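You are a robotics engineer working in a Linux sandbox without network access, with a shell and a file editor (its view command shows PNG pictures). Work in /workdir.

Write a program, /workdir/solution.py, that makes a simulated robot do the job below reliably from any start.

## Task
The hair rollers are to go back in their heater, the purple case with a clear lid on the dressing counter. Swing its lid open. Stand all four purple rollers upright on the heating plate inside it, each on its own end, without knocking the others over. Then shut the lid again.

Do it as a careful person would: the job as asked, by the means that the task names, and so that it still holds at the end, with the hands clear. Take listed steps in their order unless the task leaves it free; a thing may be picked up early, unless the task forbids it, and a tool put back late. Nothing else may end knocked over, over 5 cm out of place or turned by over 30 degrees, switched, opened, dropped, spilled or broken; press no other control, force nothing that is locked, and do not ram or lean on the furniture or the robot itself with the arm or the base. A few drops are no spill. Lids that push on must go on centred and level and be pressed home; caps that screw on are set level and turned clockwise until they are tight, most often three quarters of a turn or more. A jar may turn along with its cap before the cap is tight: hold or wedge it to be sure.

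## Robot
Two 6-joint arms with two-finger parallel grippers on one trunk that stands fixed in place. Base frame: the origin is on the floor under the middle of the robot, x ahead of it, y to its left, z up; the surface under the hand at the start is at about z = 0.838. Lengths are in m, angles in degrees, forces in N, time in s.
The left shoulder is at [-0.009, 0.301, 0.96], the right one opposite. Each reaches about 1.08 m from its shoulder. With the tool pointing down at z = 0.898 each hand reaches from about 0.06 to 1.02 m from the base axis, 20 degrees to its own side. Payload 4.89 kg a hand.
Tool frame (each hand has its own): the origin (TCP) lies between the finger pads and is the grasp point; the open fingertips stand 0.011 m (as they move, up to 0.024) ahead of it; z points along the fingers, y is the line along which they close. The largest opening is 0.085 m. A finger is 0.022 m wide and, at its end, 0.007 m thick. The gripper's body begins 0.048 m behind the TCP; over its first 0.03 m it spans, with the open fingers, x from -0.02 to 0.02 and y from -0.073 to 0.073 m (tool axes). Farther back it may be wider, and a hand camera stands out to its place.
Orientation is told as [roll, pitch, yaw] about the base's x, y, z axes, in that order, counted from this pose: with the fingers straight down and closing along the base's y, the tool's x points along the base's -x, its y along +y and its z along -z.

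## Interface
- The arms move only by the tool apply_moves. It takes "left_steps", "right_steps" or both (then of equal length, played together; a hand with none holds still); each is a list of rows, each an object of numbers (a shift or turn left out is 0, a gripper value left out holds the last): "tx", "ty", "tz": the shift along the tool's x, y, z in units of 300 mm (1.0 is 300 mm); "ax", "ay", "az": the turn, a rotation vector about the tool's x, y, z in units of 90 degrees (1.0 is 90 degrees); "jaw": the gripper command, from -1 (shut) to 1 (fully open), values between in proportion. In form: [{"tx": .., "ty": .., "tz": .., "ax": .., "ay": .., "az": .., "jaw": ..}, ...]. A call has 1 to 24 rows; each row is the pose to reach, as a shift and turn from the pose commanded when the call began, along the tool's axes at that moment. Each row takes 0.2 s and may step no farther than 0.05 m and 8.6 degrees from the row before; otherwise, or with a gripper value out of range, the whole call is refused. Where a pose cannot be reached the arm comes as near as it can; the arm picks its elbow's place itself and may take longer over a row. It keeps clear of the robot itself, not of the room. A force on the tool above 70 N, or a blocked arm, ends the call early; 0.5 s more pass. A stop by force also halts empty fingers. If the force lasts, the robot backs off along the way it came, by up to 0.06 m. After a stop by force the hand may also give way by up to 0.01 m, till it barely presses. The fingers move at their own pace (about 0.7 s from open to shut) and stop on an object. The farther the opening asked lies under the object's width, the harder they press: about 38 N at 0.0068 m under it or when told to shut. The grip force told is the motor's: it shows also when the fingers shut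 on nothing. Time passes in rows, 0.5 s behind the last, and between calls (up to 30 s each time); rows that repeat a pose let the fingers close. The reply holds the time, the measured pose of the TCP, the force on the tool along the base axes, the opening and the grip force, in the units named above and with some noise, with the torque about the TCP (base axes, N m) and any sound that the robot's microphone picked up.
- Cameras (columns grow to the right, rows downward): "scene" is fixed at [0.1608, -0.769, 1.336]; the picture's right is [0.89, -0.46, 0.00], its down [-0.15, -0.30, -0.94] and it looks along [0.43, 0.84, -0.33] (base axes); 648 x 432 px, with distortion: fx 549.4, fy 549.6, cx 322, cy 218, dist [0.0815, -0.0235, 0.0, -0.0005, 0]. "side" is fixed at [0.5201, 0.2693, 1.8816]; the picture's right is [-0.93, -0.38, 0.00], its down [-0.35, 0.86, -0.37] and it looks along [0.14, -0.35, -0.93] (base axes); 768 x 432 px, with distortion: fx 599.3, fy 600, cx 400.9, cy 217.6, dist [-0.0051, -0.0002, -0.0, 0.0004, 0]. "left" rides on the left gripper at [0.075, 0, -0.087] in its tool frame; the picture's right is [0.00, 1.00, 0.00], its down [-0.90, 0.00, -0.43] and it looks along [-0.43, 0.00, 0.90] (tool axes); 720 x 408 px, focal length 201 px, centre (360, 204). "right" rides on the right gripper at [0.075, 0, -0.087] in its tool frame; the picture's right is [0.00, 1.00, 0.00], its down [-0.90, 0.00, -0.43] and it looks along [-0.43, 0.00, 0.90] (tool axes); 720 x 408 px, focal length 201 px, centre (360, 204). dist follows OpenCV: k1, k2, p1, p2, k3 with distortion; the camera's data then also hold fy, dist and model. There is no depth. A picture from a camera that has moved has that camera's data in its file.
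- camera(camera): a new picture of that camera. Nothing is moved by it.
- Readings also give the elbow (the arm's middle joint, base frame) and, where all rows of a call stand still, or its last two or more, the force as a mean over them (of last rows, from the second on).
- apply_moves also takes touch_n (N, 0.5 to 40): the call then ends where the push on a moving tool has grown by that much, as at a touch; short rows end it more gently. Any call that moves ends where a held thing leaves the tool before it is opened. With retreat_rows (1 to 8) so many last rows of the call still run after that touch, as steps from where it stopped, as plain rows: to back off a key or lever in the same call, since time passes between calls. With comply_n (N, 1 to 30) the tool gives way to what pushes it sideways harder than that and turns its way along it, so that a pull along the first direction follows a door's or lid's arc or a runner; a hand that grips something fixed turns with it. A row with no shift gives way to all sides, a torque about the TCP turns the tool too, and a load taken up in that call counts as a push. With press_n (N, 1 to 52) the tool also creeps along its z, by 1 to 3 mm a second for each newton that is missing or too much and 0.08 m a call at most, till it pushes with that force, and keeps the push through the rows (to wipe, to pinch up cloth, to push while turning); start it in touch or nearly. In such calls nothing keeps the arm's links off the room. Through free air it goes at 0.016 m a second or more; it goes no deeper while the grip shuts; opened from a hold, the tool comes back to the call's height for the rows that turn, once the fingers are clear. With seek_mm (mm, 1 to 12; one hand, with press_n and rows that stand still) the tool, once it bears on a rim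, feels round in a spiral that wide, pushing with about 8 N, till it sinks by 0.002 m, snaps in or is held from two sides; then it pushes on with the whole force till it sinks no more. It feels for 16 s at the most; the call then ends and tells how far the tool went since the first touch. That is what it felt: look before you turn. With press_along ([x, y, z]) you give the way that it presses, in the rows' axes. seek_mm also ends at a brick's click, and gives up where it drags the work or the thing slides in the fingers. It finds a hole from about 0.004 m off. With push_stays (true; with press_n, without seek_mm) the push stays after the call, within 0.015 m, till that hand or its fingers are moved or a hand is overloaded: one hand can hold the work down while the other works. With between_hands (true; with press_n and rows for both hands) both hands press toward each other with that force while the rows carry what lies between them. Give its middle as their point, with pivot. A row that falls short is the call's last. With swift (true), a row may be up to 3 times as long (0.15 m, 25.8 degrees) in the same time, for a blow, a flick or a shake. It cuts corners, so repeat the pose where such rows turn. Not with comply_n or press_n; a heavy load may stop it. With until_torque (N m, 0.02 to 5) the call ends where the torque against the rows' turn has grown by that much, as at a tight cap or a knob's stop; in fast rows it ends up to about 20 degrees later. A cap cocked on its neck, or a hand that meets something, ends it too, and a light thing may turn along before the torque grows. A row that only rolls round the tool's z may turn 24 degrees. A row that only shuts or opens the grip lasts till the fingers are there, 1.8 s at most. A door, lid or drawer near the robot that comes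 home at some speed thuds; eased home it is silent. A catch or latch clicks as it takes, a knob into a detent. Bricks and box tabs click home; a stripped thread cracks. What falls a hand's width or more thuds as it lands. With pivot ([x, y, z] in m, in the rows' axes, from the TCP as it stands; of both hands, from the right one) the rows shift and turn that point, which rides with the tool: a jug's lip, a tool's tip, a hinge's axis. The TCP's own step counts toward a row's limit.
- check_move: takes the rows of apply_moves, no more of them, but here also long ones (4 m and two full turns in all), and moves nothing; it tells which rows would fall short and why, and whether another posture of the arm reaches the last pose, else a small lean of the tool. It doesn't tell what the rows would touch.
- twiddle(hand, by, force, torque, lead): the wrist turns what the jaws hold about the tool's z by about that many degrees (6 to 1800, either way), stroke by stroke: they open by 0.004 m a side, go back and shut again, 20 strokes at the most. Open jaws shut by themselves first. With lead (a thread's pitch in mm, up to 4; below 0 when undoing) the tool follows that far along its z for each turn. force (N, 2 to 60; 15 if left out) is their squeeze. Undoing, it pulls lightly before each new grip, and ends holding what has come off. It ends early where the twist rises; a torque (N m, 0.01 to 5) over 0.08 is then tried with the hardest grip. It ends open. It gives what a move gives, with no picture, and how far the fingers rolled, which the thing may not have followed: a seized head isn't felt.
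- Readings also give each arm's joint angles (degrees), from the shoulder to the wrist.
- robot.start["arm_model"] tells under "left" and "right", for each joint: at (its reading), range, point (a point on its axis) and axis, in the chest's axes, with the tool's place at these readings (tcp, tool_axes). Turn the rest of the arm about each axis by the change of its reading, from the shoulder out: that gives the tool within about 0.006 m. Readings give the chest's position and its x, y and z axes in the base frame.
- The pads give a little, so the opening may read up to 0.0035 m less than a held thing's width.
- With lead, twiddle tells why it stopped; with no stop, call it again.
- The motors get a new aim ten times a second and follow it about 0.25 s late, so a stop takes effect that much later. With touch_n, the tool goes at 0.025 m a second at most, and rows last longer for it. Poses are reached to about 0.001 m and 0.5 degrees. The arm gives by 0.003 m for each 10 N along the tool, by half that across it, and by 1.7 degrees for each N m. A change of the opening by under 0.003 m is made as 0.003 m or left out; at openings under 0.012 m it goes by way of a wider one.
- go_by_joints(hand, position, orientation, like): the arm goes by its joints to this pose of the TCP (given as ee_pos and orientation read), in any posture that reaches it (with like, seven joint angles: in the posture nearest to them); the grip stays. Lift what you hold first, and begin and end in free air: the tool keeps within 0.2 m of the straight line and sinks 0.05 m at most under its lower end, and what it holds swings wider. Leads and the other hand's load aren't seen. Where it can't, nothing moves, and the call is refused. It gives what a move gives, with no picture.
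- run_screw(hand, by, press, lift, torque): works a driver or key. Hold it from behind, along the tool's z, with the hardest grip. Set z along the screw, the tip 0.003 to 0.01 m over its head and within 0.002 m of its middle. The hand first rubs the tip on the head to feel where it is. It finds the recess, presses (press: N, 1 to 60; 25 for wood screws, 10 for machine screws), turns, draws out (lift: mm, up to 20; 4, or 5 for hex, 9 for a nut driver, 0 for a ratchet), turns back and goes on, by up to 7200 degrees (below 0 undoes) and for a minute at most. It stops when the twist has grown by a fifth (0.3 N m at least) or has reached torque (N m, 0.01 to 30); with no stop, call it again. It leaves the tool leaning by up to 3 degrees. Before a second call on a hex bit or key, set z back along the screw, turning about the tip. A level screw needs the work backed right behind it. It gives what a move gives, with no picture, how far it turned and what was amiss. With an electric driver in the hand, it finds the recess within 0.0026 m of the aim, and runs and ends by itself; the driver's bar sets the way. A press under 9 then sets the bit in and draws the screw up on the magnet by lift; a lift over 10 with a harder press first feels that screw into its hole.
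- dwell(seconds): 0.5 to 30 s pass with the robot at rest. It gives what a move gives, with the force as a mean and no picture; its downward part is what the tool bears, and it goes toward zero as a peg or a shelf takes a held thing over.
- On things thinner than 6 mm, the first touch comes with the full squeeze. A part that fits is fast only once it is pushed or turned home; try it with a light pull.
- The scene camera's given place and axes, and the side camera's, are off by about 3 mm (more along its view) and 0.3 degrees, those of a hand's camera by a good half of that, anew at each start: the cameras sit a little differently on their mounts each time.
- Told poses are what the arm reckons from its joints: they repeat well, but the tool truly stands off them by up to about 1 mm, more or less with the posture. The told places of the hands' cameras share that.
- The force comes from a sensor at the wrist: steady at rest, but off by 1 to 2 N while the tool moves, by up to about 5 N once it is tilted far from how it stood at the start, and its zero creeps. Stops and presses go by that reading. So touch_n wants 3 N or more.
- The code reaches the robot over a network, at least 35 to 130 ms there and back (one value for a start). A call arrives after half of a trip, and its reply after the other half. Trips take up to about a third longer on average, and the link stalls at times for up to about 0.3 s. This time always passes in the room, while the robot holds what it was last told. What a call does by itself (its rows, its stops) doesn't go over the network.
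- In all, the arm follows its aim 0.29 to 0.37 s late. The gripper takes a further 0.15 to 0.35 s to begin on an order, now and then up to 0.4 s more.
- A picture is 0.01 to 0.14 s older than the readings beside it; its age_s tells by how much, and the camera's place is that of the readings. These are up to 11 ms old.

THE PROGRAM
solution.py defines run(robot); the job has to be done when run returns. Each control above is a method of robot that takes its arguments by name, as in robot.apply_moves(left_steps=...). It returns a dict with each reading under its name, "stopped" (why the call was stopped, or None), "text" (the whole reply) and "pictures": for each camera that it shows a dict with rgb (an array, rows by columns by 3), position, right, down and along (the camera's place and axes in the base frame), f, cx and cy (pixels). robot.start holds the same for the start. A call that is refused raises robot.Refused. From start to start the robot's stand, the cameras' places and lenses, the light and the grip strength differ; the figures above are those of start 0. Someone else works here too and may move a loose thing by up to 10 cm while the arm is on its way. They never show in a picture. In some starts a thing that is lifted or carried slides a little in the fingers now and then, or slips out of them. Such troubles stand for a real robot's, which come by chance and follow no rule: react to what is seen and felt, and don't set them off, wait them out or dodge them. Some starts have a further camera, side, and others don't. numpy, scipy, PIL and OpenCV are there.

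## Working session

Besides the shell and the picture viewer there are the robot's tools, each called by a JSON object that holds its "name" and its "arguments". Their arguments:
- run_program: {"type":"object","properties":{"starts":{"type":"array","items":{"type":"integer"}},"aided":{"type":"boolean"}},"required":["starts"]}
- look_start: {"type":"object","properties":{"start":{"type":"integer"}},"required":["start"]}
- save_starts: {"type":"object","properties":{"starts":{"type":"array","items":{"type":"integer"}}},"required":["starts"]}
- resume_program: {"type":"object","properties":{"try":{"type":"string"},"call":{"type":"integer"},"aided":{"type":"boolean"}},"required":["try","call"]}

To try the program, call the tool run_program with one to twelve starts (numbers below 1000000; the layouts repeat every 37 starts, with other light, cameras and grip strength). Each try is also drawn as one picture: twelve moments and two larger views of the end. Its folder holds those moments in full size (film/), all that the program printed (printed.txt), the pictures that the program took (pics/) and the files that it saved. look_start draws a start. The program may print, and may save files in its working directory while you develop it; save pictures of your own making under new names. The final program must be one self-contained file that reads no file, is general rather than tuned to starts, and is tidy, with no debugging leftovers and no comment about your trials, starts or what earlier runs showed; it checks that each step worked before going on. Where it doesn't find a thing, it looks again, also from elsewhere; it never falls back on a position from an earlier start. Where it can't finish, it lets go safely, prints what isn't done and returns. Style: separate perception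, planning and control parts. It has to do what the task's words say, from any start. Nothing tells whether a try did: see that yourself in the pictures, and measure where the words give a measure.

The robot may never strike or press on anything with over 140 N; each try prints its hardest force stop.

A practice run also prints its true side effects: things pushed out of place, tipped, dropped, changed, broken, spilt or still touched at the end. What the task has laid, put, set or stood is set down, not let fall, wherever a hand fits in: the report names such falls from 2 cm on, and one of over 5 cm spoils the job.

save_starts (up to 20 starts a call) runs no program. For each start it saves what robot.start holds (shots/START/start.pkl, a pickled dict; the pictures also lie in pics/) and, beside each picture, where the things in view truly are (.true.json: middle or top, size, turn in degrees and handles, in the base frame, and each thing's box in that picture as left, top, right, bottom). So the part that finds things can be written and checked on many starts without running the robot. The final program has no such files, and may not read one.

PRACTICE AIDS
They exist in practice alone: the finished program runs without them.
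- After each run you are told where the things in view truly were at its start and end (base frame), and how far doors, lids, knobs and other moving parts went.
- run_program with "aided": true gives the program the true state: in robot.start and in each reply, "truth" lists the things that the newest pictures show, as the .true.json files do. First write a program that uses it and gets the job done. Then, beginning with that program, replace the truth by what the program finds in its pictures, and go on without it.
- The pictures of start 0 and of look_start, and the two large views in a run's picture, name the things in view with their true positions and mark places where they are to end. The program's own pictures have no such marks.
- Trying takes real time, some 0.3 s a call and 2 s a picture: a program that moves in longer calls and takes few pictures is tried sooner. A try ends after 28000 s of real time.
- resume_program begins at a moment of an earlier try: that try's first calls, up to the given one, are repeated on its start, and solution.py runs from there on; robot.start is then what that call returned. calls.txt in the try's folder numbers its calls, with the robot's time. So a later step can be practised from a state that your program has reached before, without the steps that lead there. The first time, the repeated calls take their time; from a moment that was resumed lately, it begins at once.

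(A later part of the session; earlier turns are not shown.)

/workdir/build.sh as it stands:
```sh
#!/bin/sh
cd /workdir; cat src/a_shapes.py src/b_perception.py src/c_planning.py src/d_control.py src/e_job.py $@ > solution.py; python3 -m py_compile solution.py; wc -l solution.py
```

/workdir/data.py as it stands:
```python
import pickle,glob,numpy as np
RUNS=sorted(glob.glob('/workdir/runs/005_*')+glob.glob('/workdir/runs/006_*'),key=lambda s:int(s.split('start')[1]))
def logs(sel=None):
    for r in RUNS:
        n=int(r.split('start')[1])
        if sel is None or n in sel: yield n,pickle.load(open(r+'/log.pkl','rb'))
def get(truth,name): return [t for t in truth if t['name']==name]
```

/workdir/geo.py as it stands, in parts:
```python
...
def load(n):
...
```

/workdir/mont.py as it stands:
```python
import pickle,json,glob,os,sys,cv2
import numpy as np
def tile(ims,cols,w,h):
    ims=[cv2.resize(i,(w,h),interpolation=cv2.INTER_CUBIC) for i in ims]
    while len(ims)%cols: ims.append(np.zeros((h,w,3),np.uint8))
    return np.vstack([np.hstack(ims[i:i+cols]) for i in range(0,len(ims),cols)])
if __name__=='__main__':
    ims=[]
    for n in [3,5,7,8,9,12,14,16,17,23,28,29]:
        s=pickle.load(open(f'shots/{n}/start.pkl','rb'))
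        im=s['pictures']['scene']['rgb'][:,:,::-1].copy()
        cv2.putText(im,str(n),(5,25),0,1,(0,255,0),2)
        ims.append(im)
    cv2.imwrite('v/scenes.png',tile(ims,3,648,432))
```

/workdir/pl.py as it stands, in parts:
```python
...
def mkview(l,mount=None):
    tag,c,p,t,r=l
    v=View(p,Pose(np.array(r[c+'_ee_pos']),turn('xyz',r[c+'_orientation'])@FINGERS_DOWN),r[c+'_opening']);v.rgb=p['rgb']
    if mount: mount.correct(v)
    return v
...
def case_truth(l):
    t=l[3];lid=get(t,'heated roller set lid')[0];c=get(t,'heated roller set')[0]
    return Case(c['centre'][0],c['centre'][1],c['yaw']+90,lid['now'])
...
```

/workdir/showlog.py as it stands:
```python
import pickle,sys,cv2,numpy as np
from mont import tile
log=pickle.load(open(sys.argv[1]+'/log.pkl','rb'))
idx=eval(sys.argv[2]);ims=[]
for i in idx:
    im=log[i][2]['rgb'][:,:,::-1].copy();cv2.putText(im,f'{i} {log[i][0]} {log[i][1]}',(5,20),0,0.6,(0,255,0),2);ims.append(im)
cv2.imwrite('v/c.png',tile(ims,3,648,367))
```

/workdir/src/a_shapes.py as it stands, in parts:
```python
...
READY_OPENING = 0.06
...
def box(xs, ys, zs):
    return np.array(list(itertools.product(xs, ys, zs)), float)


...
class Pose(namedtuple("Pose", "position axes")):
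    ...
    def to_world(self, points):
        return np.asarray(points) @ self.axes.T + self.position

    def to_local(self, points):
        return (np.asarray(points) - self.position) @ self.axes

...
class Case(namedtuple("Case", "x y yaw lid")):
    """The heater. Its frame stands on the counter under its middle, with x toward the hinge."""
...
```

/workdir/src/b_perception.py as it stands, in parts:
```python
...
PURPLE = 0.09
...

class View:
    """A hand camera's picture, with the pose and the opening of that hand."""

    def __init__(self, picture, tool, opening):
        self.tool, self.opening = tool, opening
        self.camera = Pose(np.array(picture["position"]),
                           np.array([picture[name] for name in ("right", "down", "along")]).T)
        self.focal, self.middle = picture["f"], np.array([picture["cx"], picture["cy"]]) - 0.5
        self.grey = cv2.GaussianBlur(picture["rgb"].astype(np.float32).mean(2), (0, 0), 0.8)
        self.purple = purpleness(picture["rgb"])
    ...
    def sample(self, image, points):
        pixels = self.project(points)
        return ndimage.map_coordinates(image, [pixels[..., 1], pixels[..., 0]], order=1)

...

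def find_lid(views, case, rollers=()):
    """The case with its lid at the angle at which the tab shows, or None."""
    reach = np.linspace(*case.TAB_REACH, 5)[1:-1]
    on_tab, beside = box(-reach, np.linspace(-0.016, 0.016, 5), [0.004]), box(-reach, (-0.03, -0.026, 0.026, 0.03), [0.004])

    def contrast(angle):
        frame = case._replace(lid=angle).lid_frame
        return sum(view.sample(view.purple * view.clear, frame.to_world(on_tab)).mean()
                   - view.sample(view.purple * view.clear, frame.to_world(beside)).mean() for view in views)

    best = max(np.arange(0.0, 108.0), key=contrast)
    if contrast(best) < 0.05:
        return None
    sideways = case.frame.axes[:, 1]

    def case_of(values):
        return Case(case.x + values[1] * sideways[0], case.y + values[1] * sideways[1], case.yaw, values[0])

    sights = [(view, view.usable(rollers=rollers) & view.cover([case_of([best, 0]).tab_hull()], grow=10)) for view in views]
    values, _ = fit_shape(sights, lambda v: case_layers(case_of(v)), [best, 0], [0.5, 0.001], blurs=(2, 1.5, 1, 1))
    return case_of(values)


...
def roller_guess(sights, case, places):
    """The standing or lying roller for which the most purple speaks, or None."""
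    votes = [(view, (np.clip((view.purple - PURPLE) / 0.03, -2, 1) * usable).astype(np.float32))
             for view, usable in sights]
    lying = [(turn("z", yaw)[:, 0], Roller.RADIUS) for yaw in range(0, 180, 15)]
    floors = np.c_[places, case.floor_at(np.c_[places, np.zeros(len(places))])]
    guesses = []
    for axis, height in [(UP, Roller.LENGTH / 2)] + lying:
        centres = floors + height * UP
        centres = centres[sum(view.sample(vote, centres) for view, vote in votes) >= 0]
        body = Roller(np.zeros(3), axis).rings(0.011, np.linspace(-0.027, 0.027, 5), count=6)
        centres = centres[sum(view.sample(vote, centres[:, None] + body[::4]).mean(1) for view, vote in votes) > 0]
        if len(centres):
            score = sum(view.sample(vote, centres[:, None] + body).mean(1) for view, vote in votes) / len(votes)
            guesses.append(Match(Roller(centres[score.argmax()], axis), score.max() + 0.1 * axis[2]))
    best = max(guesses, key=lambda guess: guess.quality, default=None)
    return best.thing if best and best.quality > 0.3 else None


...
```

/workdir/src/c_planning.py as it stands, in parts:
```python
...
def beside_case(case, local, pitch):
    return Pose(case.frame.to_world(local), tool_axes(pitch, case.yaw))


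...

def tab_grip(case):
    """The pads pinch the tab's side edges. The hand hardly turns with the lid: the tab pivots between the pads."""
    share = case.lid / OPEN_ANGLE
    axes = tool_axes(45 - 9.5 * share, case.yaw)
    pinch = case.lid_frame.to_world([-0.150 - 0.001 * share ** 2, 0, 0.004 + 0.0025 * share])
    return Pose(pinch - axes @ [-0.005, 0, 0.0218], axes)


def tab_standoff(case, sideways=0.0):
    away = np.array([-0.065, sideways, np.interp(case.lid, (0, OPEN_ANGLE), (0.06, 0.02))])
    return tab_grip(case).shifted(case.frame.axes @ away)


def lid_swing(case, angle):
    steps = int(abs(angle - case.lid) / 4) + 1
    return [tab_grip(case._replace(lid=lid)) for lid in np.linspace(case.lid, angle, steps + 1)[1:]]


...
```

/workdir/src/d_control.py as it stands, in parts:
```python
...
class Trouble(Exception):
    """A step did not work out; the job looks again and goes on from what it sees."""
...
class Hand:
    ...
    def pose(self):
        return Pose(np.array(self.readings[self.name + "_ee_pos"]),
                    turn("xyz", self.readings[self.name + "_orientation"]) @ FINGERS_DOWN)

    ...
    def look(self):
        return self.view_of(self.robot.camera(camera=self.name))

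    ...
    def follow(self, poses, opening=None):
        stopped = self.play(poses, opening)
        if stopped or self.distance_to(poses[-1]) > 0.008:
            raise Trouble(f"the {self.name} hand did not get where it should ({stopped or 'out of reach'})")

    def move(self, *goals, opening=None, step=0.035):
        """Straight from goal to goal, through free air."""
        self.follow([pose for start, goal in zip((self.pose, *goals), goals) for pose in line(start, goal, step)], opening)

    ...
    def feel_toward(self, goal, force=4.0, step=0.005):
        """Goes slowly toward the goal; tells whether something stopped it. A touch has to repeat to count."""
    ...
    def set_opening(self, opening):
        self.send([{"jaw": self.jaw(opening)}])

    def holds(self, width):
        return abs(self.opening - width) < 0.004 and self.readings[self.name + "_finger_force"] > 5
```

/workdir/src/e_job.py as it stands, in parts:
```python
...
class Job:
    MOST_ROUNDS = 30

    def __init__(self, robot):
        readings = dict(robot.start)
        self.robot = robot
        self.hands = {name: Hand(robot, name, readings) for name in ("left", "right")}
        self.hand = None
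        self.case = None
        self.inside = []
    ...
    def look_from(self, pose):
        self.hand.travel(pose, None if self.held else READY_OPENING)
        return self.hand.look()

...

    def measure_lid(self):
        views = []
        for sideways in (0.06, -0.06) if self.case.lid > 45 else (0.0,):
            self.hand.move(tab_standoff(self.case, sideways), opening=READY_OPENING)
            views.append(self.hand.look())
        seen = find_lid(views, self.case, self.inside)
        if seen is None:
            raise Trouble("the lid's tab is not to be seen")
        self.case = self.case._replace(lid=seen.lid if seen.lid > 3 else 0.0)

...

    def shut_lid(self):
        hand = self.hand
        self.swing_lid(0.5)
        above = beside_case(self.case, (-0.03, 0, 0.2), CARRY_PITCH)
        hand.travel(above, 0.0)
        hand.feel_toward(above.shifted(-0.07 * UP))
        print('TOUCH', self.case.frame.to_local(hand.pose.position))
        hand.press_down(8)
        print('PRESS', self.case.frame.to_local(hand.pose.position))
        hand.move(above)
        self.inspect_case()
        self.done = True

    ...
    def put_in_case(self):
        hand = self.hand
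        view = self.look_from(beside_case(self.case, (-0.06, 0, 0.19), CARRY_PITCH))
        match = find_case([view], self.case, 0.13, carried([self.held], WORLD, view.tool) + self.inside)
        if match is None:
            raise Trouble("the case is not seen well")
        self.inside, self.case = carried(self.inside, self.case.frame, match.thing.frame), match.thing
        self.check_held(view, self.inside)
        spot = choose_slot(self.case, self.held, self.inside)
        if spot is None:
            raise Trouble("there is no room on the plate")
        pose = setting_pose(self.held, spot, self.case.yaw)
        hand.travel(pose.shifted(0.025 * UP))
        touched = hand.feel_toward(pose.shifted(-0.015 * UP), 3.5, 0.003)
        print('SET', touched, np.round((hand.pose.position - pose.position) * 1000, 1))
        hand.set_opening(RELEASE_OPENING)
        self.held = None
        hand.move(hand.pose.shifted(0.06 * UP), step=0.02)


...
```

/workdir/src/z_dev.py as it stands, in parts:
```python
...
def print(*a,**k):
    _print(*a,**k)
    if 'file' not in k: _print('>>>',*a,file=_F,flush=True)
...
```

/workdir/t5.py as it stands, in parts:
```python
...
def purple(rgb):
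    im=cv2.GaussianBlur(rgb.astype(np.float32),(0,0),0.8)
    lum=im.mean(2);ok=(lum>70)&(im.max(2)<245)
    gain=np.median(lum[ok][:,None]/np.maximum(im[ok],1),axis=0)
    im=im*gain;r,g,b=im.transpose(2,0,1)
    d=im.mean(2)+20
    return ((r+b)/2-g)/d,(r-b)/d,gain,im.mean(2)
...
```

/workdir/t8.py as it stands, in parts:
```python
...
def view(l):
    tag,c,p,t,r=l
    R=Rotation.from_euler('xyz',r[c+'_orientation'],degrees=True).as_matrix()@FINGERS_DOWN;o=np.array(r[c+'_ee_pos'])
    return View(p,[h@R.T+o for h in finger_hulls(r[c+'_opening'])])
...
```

```bash
cd /workdir && python3 - <<'E'
from pl import *
n,log=next(logs([3]))
for i,l in enumerate(log[:16]+log[-9:]):
    r=l[4];c=l[1]
    print(i,l[0],c,r[c+'_ee_pos'] if c in('left','right') else '',r[c+'_orientation'] if c in('left','right') else '',r[c+'_opening'] if c in('left','right') else '', case_truth(l).lid if get(l[3],'heated roller set lid') and get(l[3],'heated roller set') else None)
E
cat t12.py | head -40
```

```text
0 survey right [0.6197, -0.0198, 1.1202] [-0.1, 0.1, 0.0] 0.0851 -0.0
1 survey left [0.4995, 0.3402, 1.2201] [-0.1, -0.2, -30.0] 0.0851 -0.0
2 tabtop right [0.7316, -0.0199, 1.0503] [0.2, -9.7, -0.1] 0.0851 -0.0
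3 tabfar right [0.632, -0.0205, 1.0002] [0.4, -45.0, -0.5] 0.0605 -0.0
4 tabnear right [0.6819, -0.02, 0.9509] [0.3, -44.9, -0.5] 0.0605 -0.0
5 tabheld right [0.7029, -0.02, 0.9294] [0.3, -44.9, -0.2] 0.04 -0.0
6 open20 right [0.7136, -0.0199, 0.9819] [0.0, -43.2, -0.2] 0.04 19.9
7 open40 right [0.741, -0.0201, 1.0264] [0.1, -41.3, -0.1] 0.04 39.4
8 open60 right [0.7821, -0.0198, 1.0599] [0.1, -39.7, 0.1] 0.04 59.2
9 open80 right [0.8319, -0.0197, 1.0774] [0.1, -38.1, 0.0] 0.04 78.9
10 open90 right [0.8587, -0.0198, 1.0798] [0.2, -36.8, 0.0] 0.04 89.0
11 open100 right [0.8846, -0.0199, 1.0775] [0.2, -35.9, -0.1] 0.04 98.7
12 opened right [0.8155, -0.0205, 1.0952] [-0.2, -35.5, 0.3] 0.0605 98.7
13 well right [0.7317, -0.0202, 1.0595] [0.1, -4.8, 0.0] 0.0851 98.7
14 above right [0.4446, -0.069, 0.9997] [0.1, -20.2, 0.2] 0.0605 None
15 pre right [0.4622, -0.069, 0.944] [0.0, -20.0, 0.2] 0.0605 98.7
16 shut90 right [0.8587, -0.0199, 1.08] [-0.2, -36.5, 0.3] 0.04 84.6
17 shut70 right [0.8071, -0.0199, 1.0705] [0.2, -38.5, 0.0] 0.04 65.5
18 shut50 right [0.7597, -0.0204, 1.0464] [0.2, -40.3, -0.4] 0.04 48.2
19 shut30 right [0.7217, -0.0198, 1.0112] [0.2, -43.3, -0.1] 0.04 28.5
20 shut10 right [0.7023, -0.0192, 0.9597] [0.1, -45.0, -0.1] 0.04 6.4
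21 shut3 right [0.6998, -0.0193, 0.9429] [0.0, -45.4, -0.1] 0.0396 -0.0
22 shut right [0.6997, -0.0193, 0.9429] [0.1, -45.5, -0.1] 0.0396 0.0
23 tabnear right [0.6735, -0.0202, 0.9708] [-0.2, -45.1, 0.2] 0.0596 0.0
24 end right [0.624, -0.021, 1.1204] [-0.1, 0.4, -0.1] 0.0851 0.0
from pl import *
out={}
for n,log in logs():
    m=mount_for(log);row=[]
    for name,tags in [('survey',[('survey',0)]),('top',[('tabtop',0)]),('far',[('tabfar',0)]),('top+far',[('tabtop',0),('tabfar',0)]),('near',[('tabnear',0)]),('well',[('well',0)]),('well4',[('well',1)]),('carry',[('carry',1)])]:
        ls=[pick(log,*t) for t in tags];tr=case_truth(ls[0] if name not in('carry',) else pick(log,'well'));vs=[mkview(l,m) for l in ls]
        t0=time.time();r=find_case(vs,tr._replace(x=tr.x+0.043,y=tr.y-0.056,yaw=4),0.12)
        e=np.r_[(np.array(r.thing)-tr)[:3]*[1000,1000,1],r.quality] if r else np.full(4,np.nan)
        out.setdefault(name,[]).append(np.r_[e,time.time()-t0])
    for name,tags in [('L-top',[('tabtop',0)]),('L-open',[('opened',0)]),('L-opentab',[('opentab',0)]),('L-end',[('end',0)])]:
        ls=[pick(log,*t) for t in tags];tr=case_truth(ls[0] if name in('L-top','L-end') else pick(log,'well',int(name!='L-open')));vs=[mkview(l,m) for l in ls]
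        r=find_lid(vs,tr);out.setdefault(name,[]).append([r.lid-tr.lid if r else np.nan])
for k,v in out.items(): print(k,'mean',np.nanmean(v,0),'sd',np.nanstd(v,0),'min',np.nanmin(v,0),'max',np.nanmax(v,0),'nan',np.isnan(v)[:,0].sum())
```

```bash
cd /workdir && python3 showlog.py runs/007_start0 '[77,78,113,117,118,119]'
```

```text
(no output)
```

View /workdir/v/c.png

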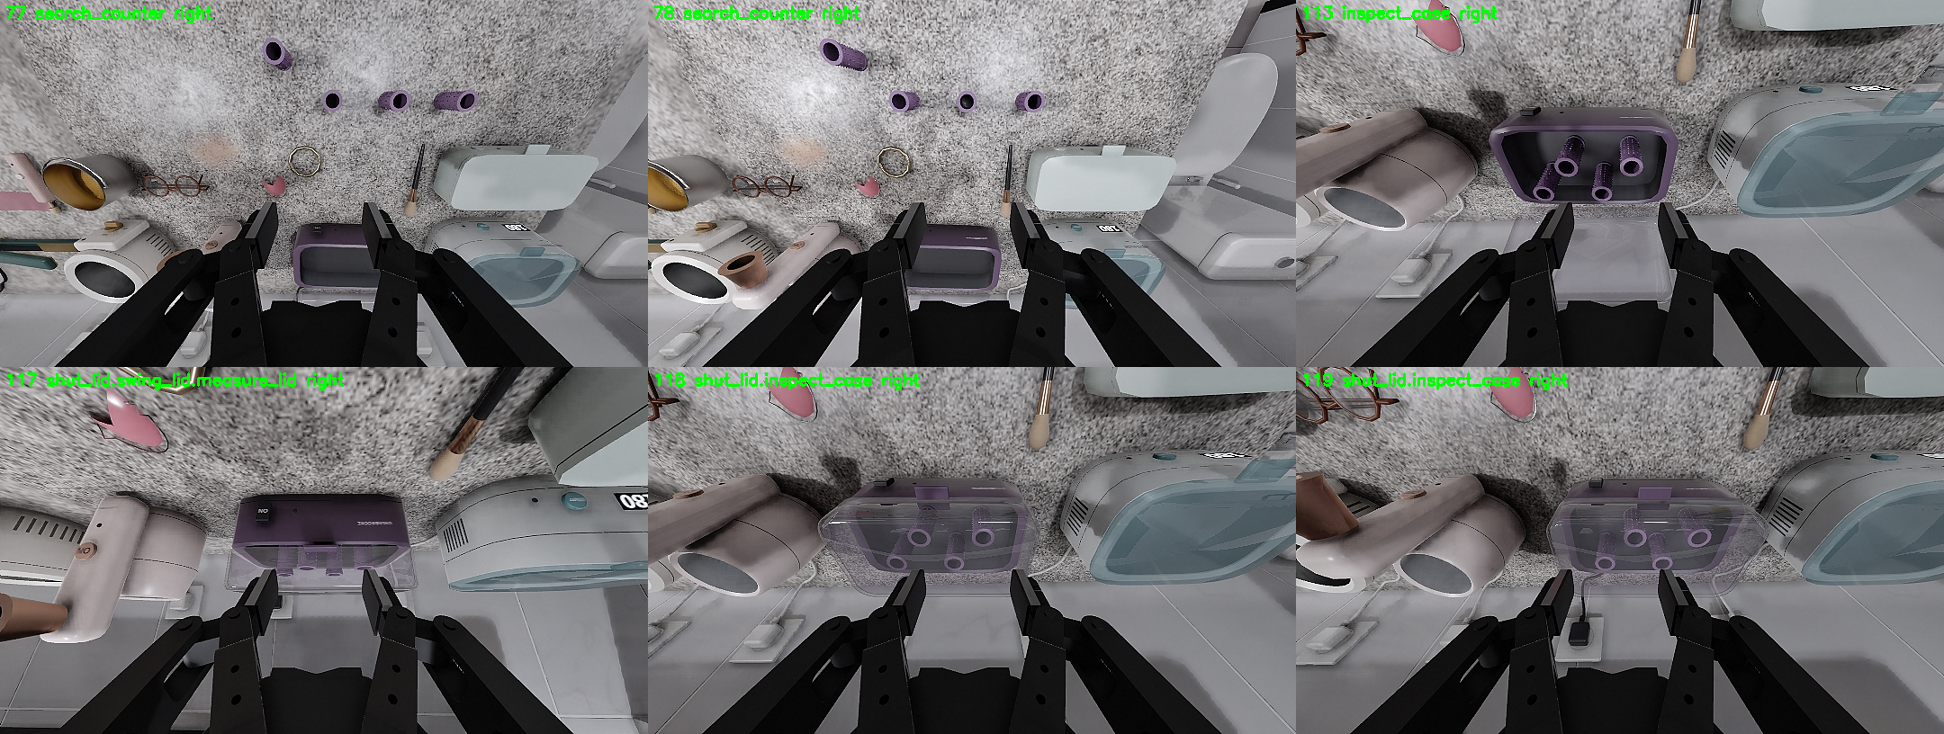

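```bash
cd /workdir && python3 - <<'E'
from pl import *
import pickle
log=pickle.load(open('runs/007_start0/log.pkl','rb'))
ims=[]
for i,crop in [(77,(280,20,560,140)),(78,(180,20,460,140)),(118,(200,100,480,220)),(113,(200,110,480,230))]:
    v=mkview(log[i]);x0,y0,x1,y1=crop
    ims.append(cv2.resize(v.rgb[y0:y1,x0:x1,::-1],None,fx=3,fy=3,interpolation=cv2.INTER_CUBIC))
    ims.append(cv2.resize(cv2.applyColorMap((v.purple[y0:y1,x0:x1]/0.22*255).astype(np.uint8),cv2.COLORMAP_JET),None,fx=3,fy=3,interpolation=cv2.INTER_NEAREST))
cv2.imwrite('v/c.png',tile(ims,2,840,360))
E
```

```text
(no output)
```

View /workdir/v/c.png

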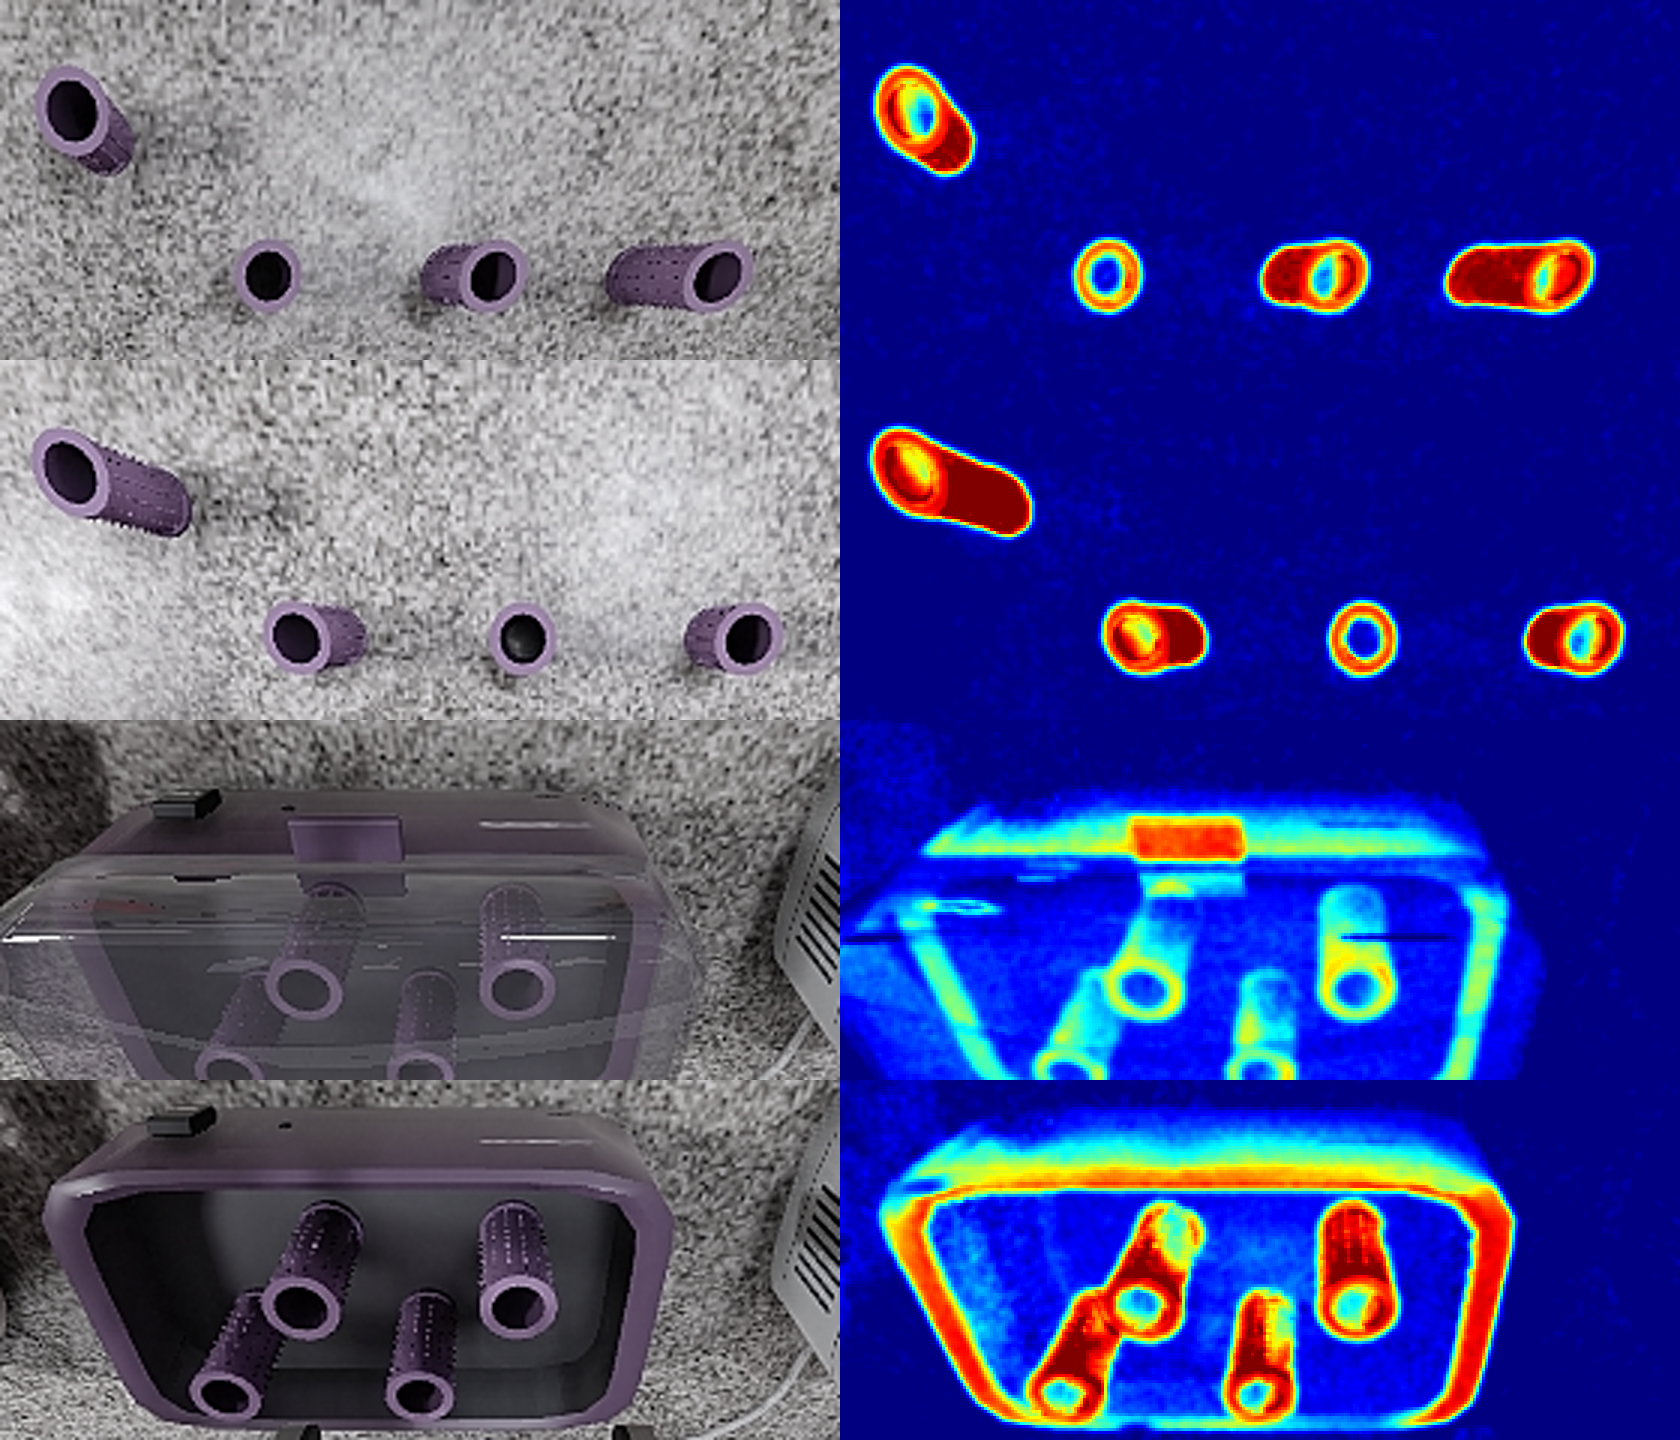

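```bash
cd /workdir && python3 - <<'E'
import re
p='src/b_perception.py';s=open(p).read()
s=s.replace('''class View:
''','''def without_bores(purple):
    """Fills in the small dark holes that rollers show when they are seen end on."""
    mask = purple > PURPLE
    holes, _ = ndimage.label(ndimage.binary_fill_holes(mask) & ~mask)
    small = np.bincount(holes.ravel()) < 400
    return np.where(small[holes], 2 * PURPLE, purple)


class View:
''',1)
s=s.replace("np.clip((view.purple - PURPLE) / 0.03, -2, 1) * usable","np.clip((without_bores(view.purple) - PURPLE) / 0.03, -2, 1) * usable")
old=s[s.index("    on_tab, beside = box("):s.index("    sideways = case.frame.axes[:, 1]")]
new='''    strips = [box(-reach, ys, [0.004]) for ys in (np.linspace(-0.016, 0.016, 5), (-0.03, -0.026), (0.026, 0.03))]
    images = [(view, view.purple * view.clear) for view in views]

    def contrast(angle):
        frame = case._replace(lid=angle).lid_frame
        on_tab, *beside = (np.mean([view.sample(image, frame.to_world(strip)) for view, image in images]) for strip in strips)
        return on_tab - max(beside)

    best = max(np.arange(max(case.lid - reach_angle, 0.0), min(case.lid + reach_angle, 108.0)), key=contrast)
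    if contrast(best) < 0.03:
        return None
'''
s=s.replace(old,new).replace("def find_lid(views, case, rollers=()):","def find_lid(views, case, rollers=(), reach_angle=108.0):")
open(p,'w').write(s)
p='src/c_planning.py';s=open(p).read()
s=s.replace('''def tab_grip(case):''','''def lid_viewpoint(case, sideways):
    """Looks at the raised lid from the front."""
    return beside_case(case, (-0.1, sideways, 0.235), 55)


def tab_grip(case):''',1)
s=s.replace("def tab_standoff(case, sideways=0.0):","def tab_standoff(case):").replace("[-0.065, sideways, np.interp","[-0.065, 0, np.interp")
open(p,'w').write(s)
p='src/e_job.py';s=open(p).read()
old=s[s.index("    def measure_lid(self):"):s.index("    def shut_lid(self):")]
new='''    def measure_lid(self, views, reach=108.0):
        seen = find_lid(views, self.case, self.inside, reach)
        if seen is None:
            raise Trouble("the lid's tab is not to be seen")
        return seen

    def swing_lid(self, angle):
        hand = self.hand
        if self.case.lid > 45:
            self.measure_lid([self.look_from(lid_viewpoint(self.case, sideways)) for sideways in (-0.07, 0.07)])
        hand.move(tab_standoff(self.case))
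        self.measure_lid([hand.look()], 12)
        blocked = hand.feel_toward(tab_grip(self.case))
        self.measure_lid([hand.look()], 8)
        if not blocked:
            hand.set_opening(0)
        if blocked or not hand.holds(Case.TAB_WIDTH):
            hand.set_opening(READY_OPENING)
            hand.move(tab_standoff(self.case))
            raise Trouble("the tab was missed")
        hand.follow(lid_swing(self.case, angle))
        self.case = self.case._replace(lid=angle)
        hand.set_opening(READY_OPENING)
        self.measure_lid([hand.look()], 8)
        hand.move(tab_standoff(self.case), step=0.02)
        self.measure_lid([hand.look()], 12)

'''
s=s.replace(old,new)
s=s.replace('''    def measure_lid(self, views, reach=108.0):
        seen = find_lid(views, self.case, self.inside, reach)
        if seen is None:
            raise Trouble("the lid's tab is not to be seen")
''','''    def measure_lid(self, views, reach=108.0):
        seen = find_lid(views, self.case, self.inside, reach)
''')
s=s.replace("MOST_ROUNDS = 30","MOST_ROUNDS = 14").replace("        print('SET', touched","        if abs(hand.pose.position[2]-pose.position[2])>0.002: print('SET', touched").replace("        print('PRESS', self.case.frame.to_local(hand.pose.position))\n","")
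open(p,'w').write(s)
E
./build.sh src/z_dev.py
```

```text
943 solution.py
```

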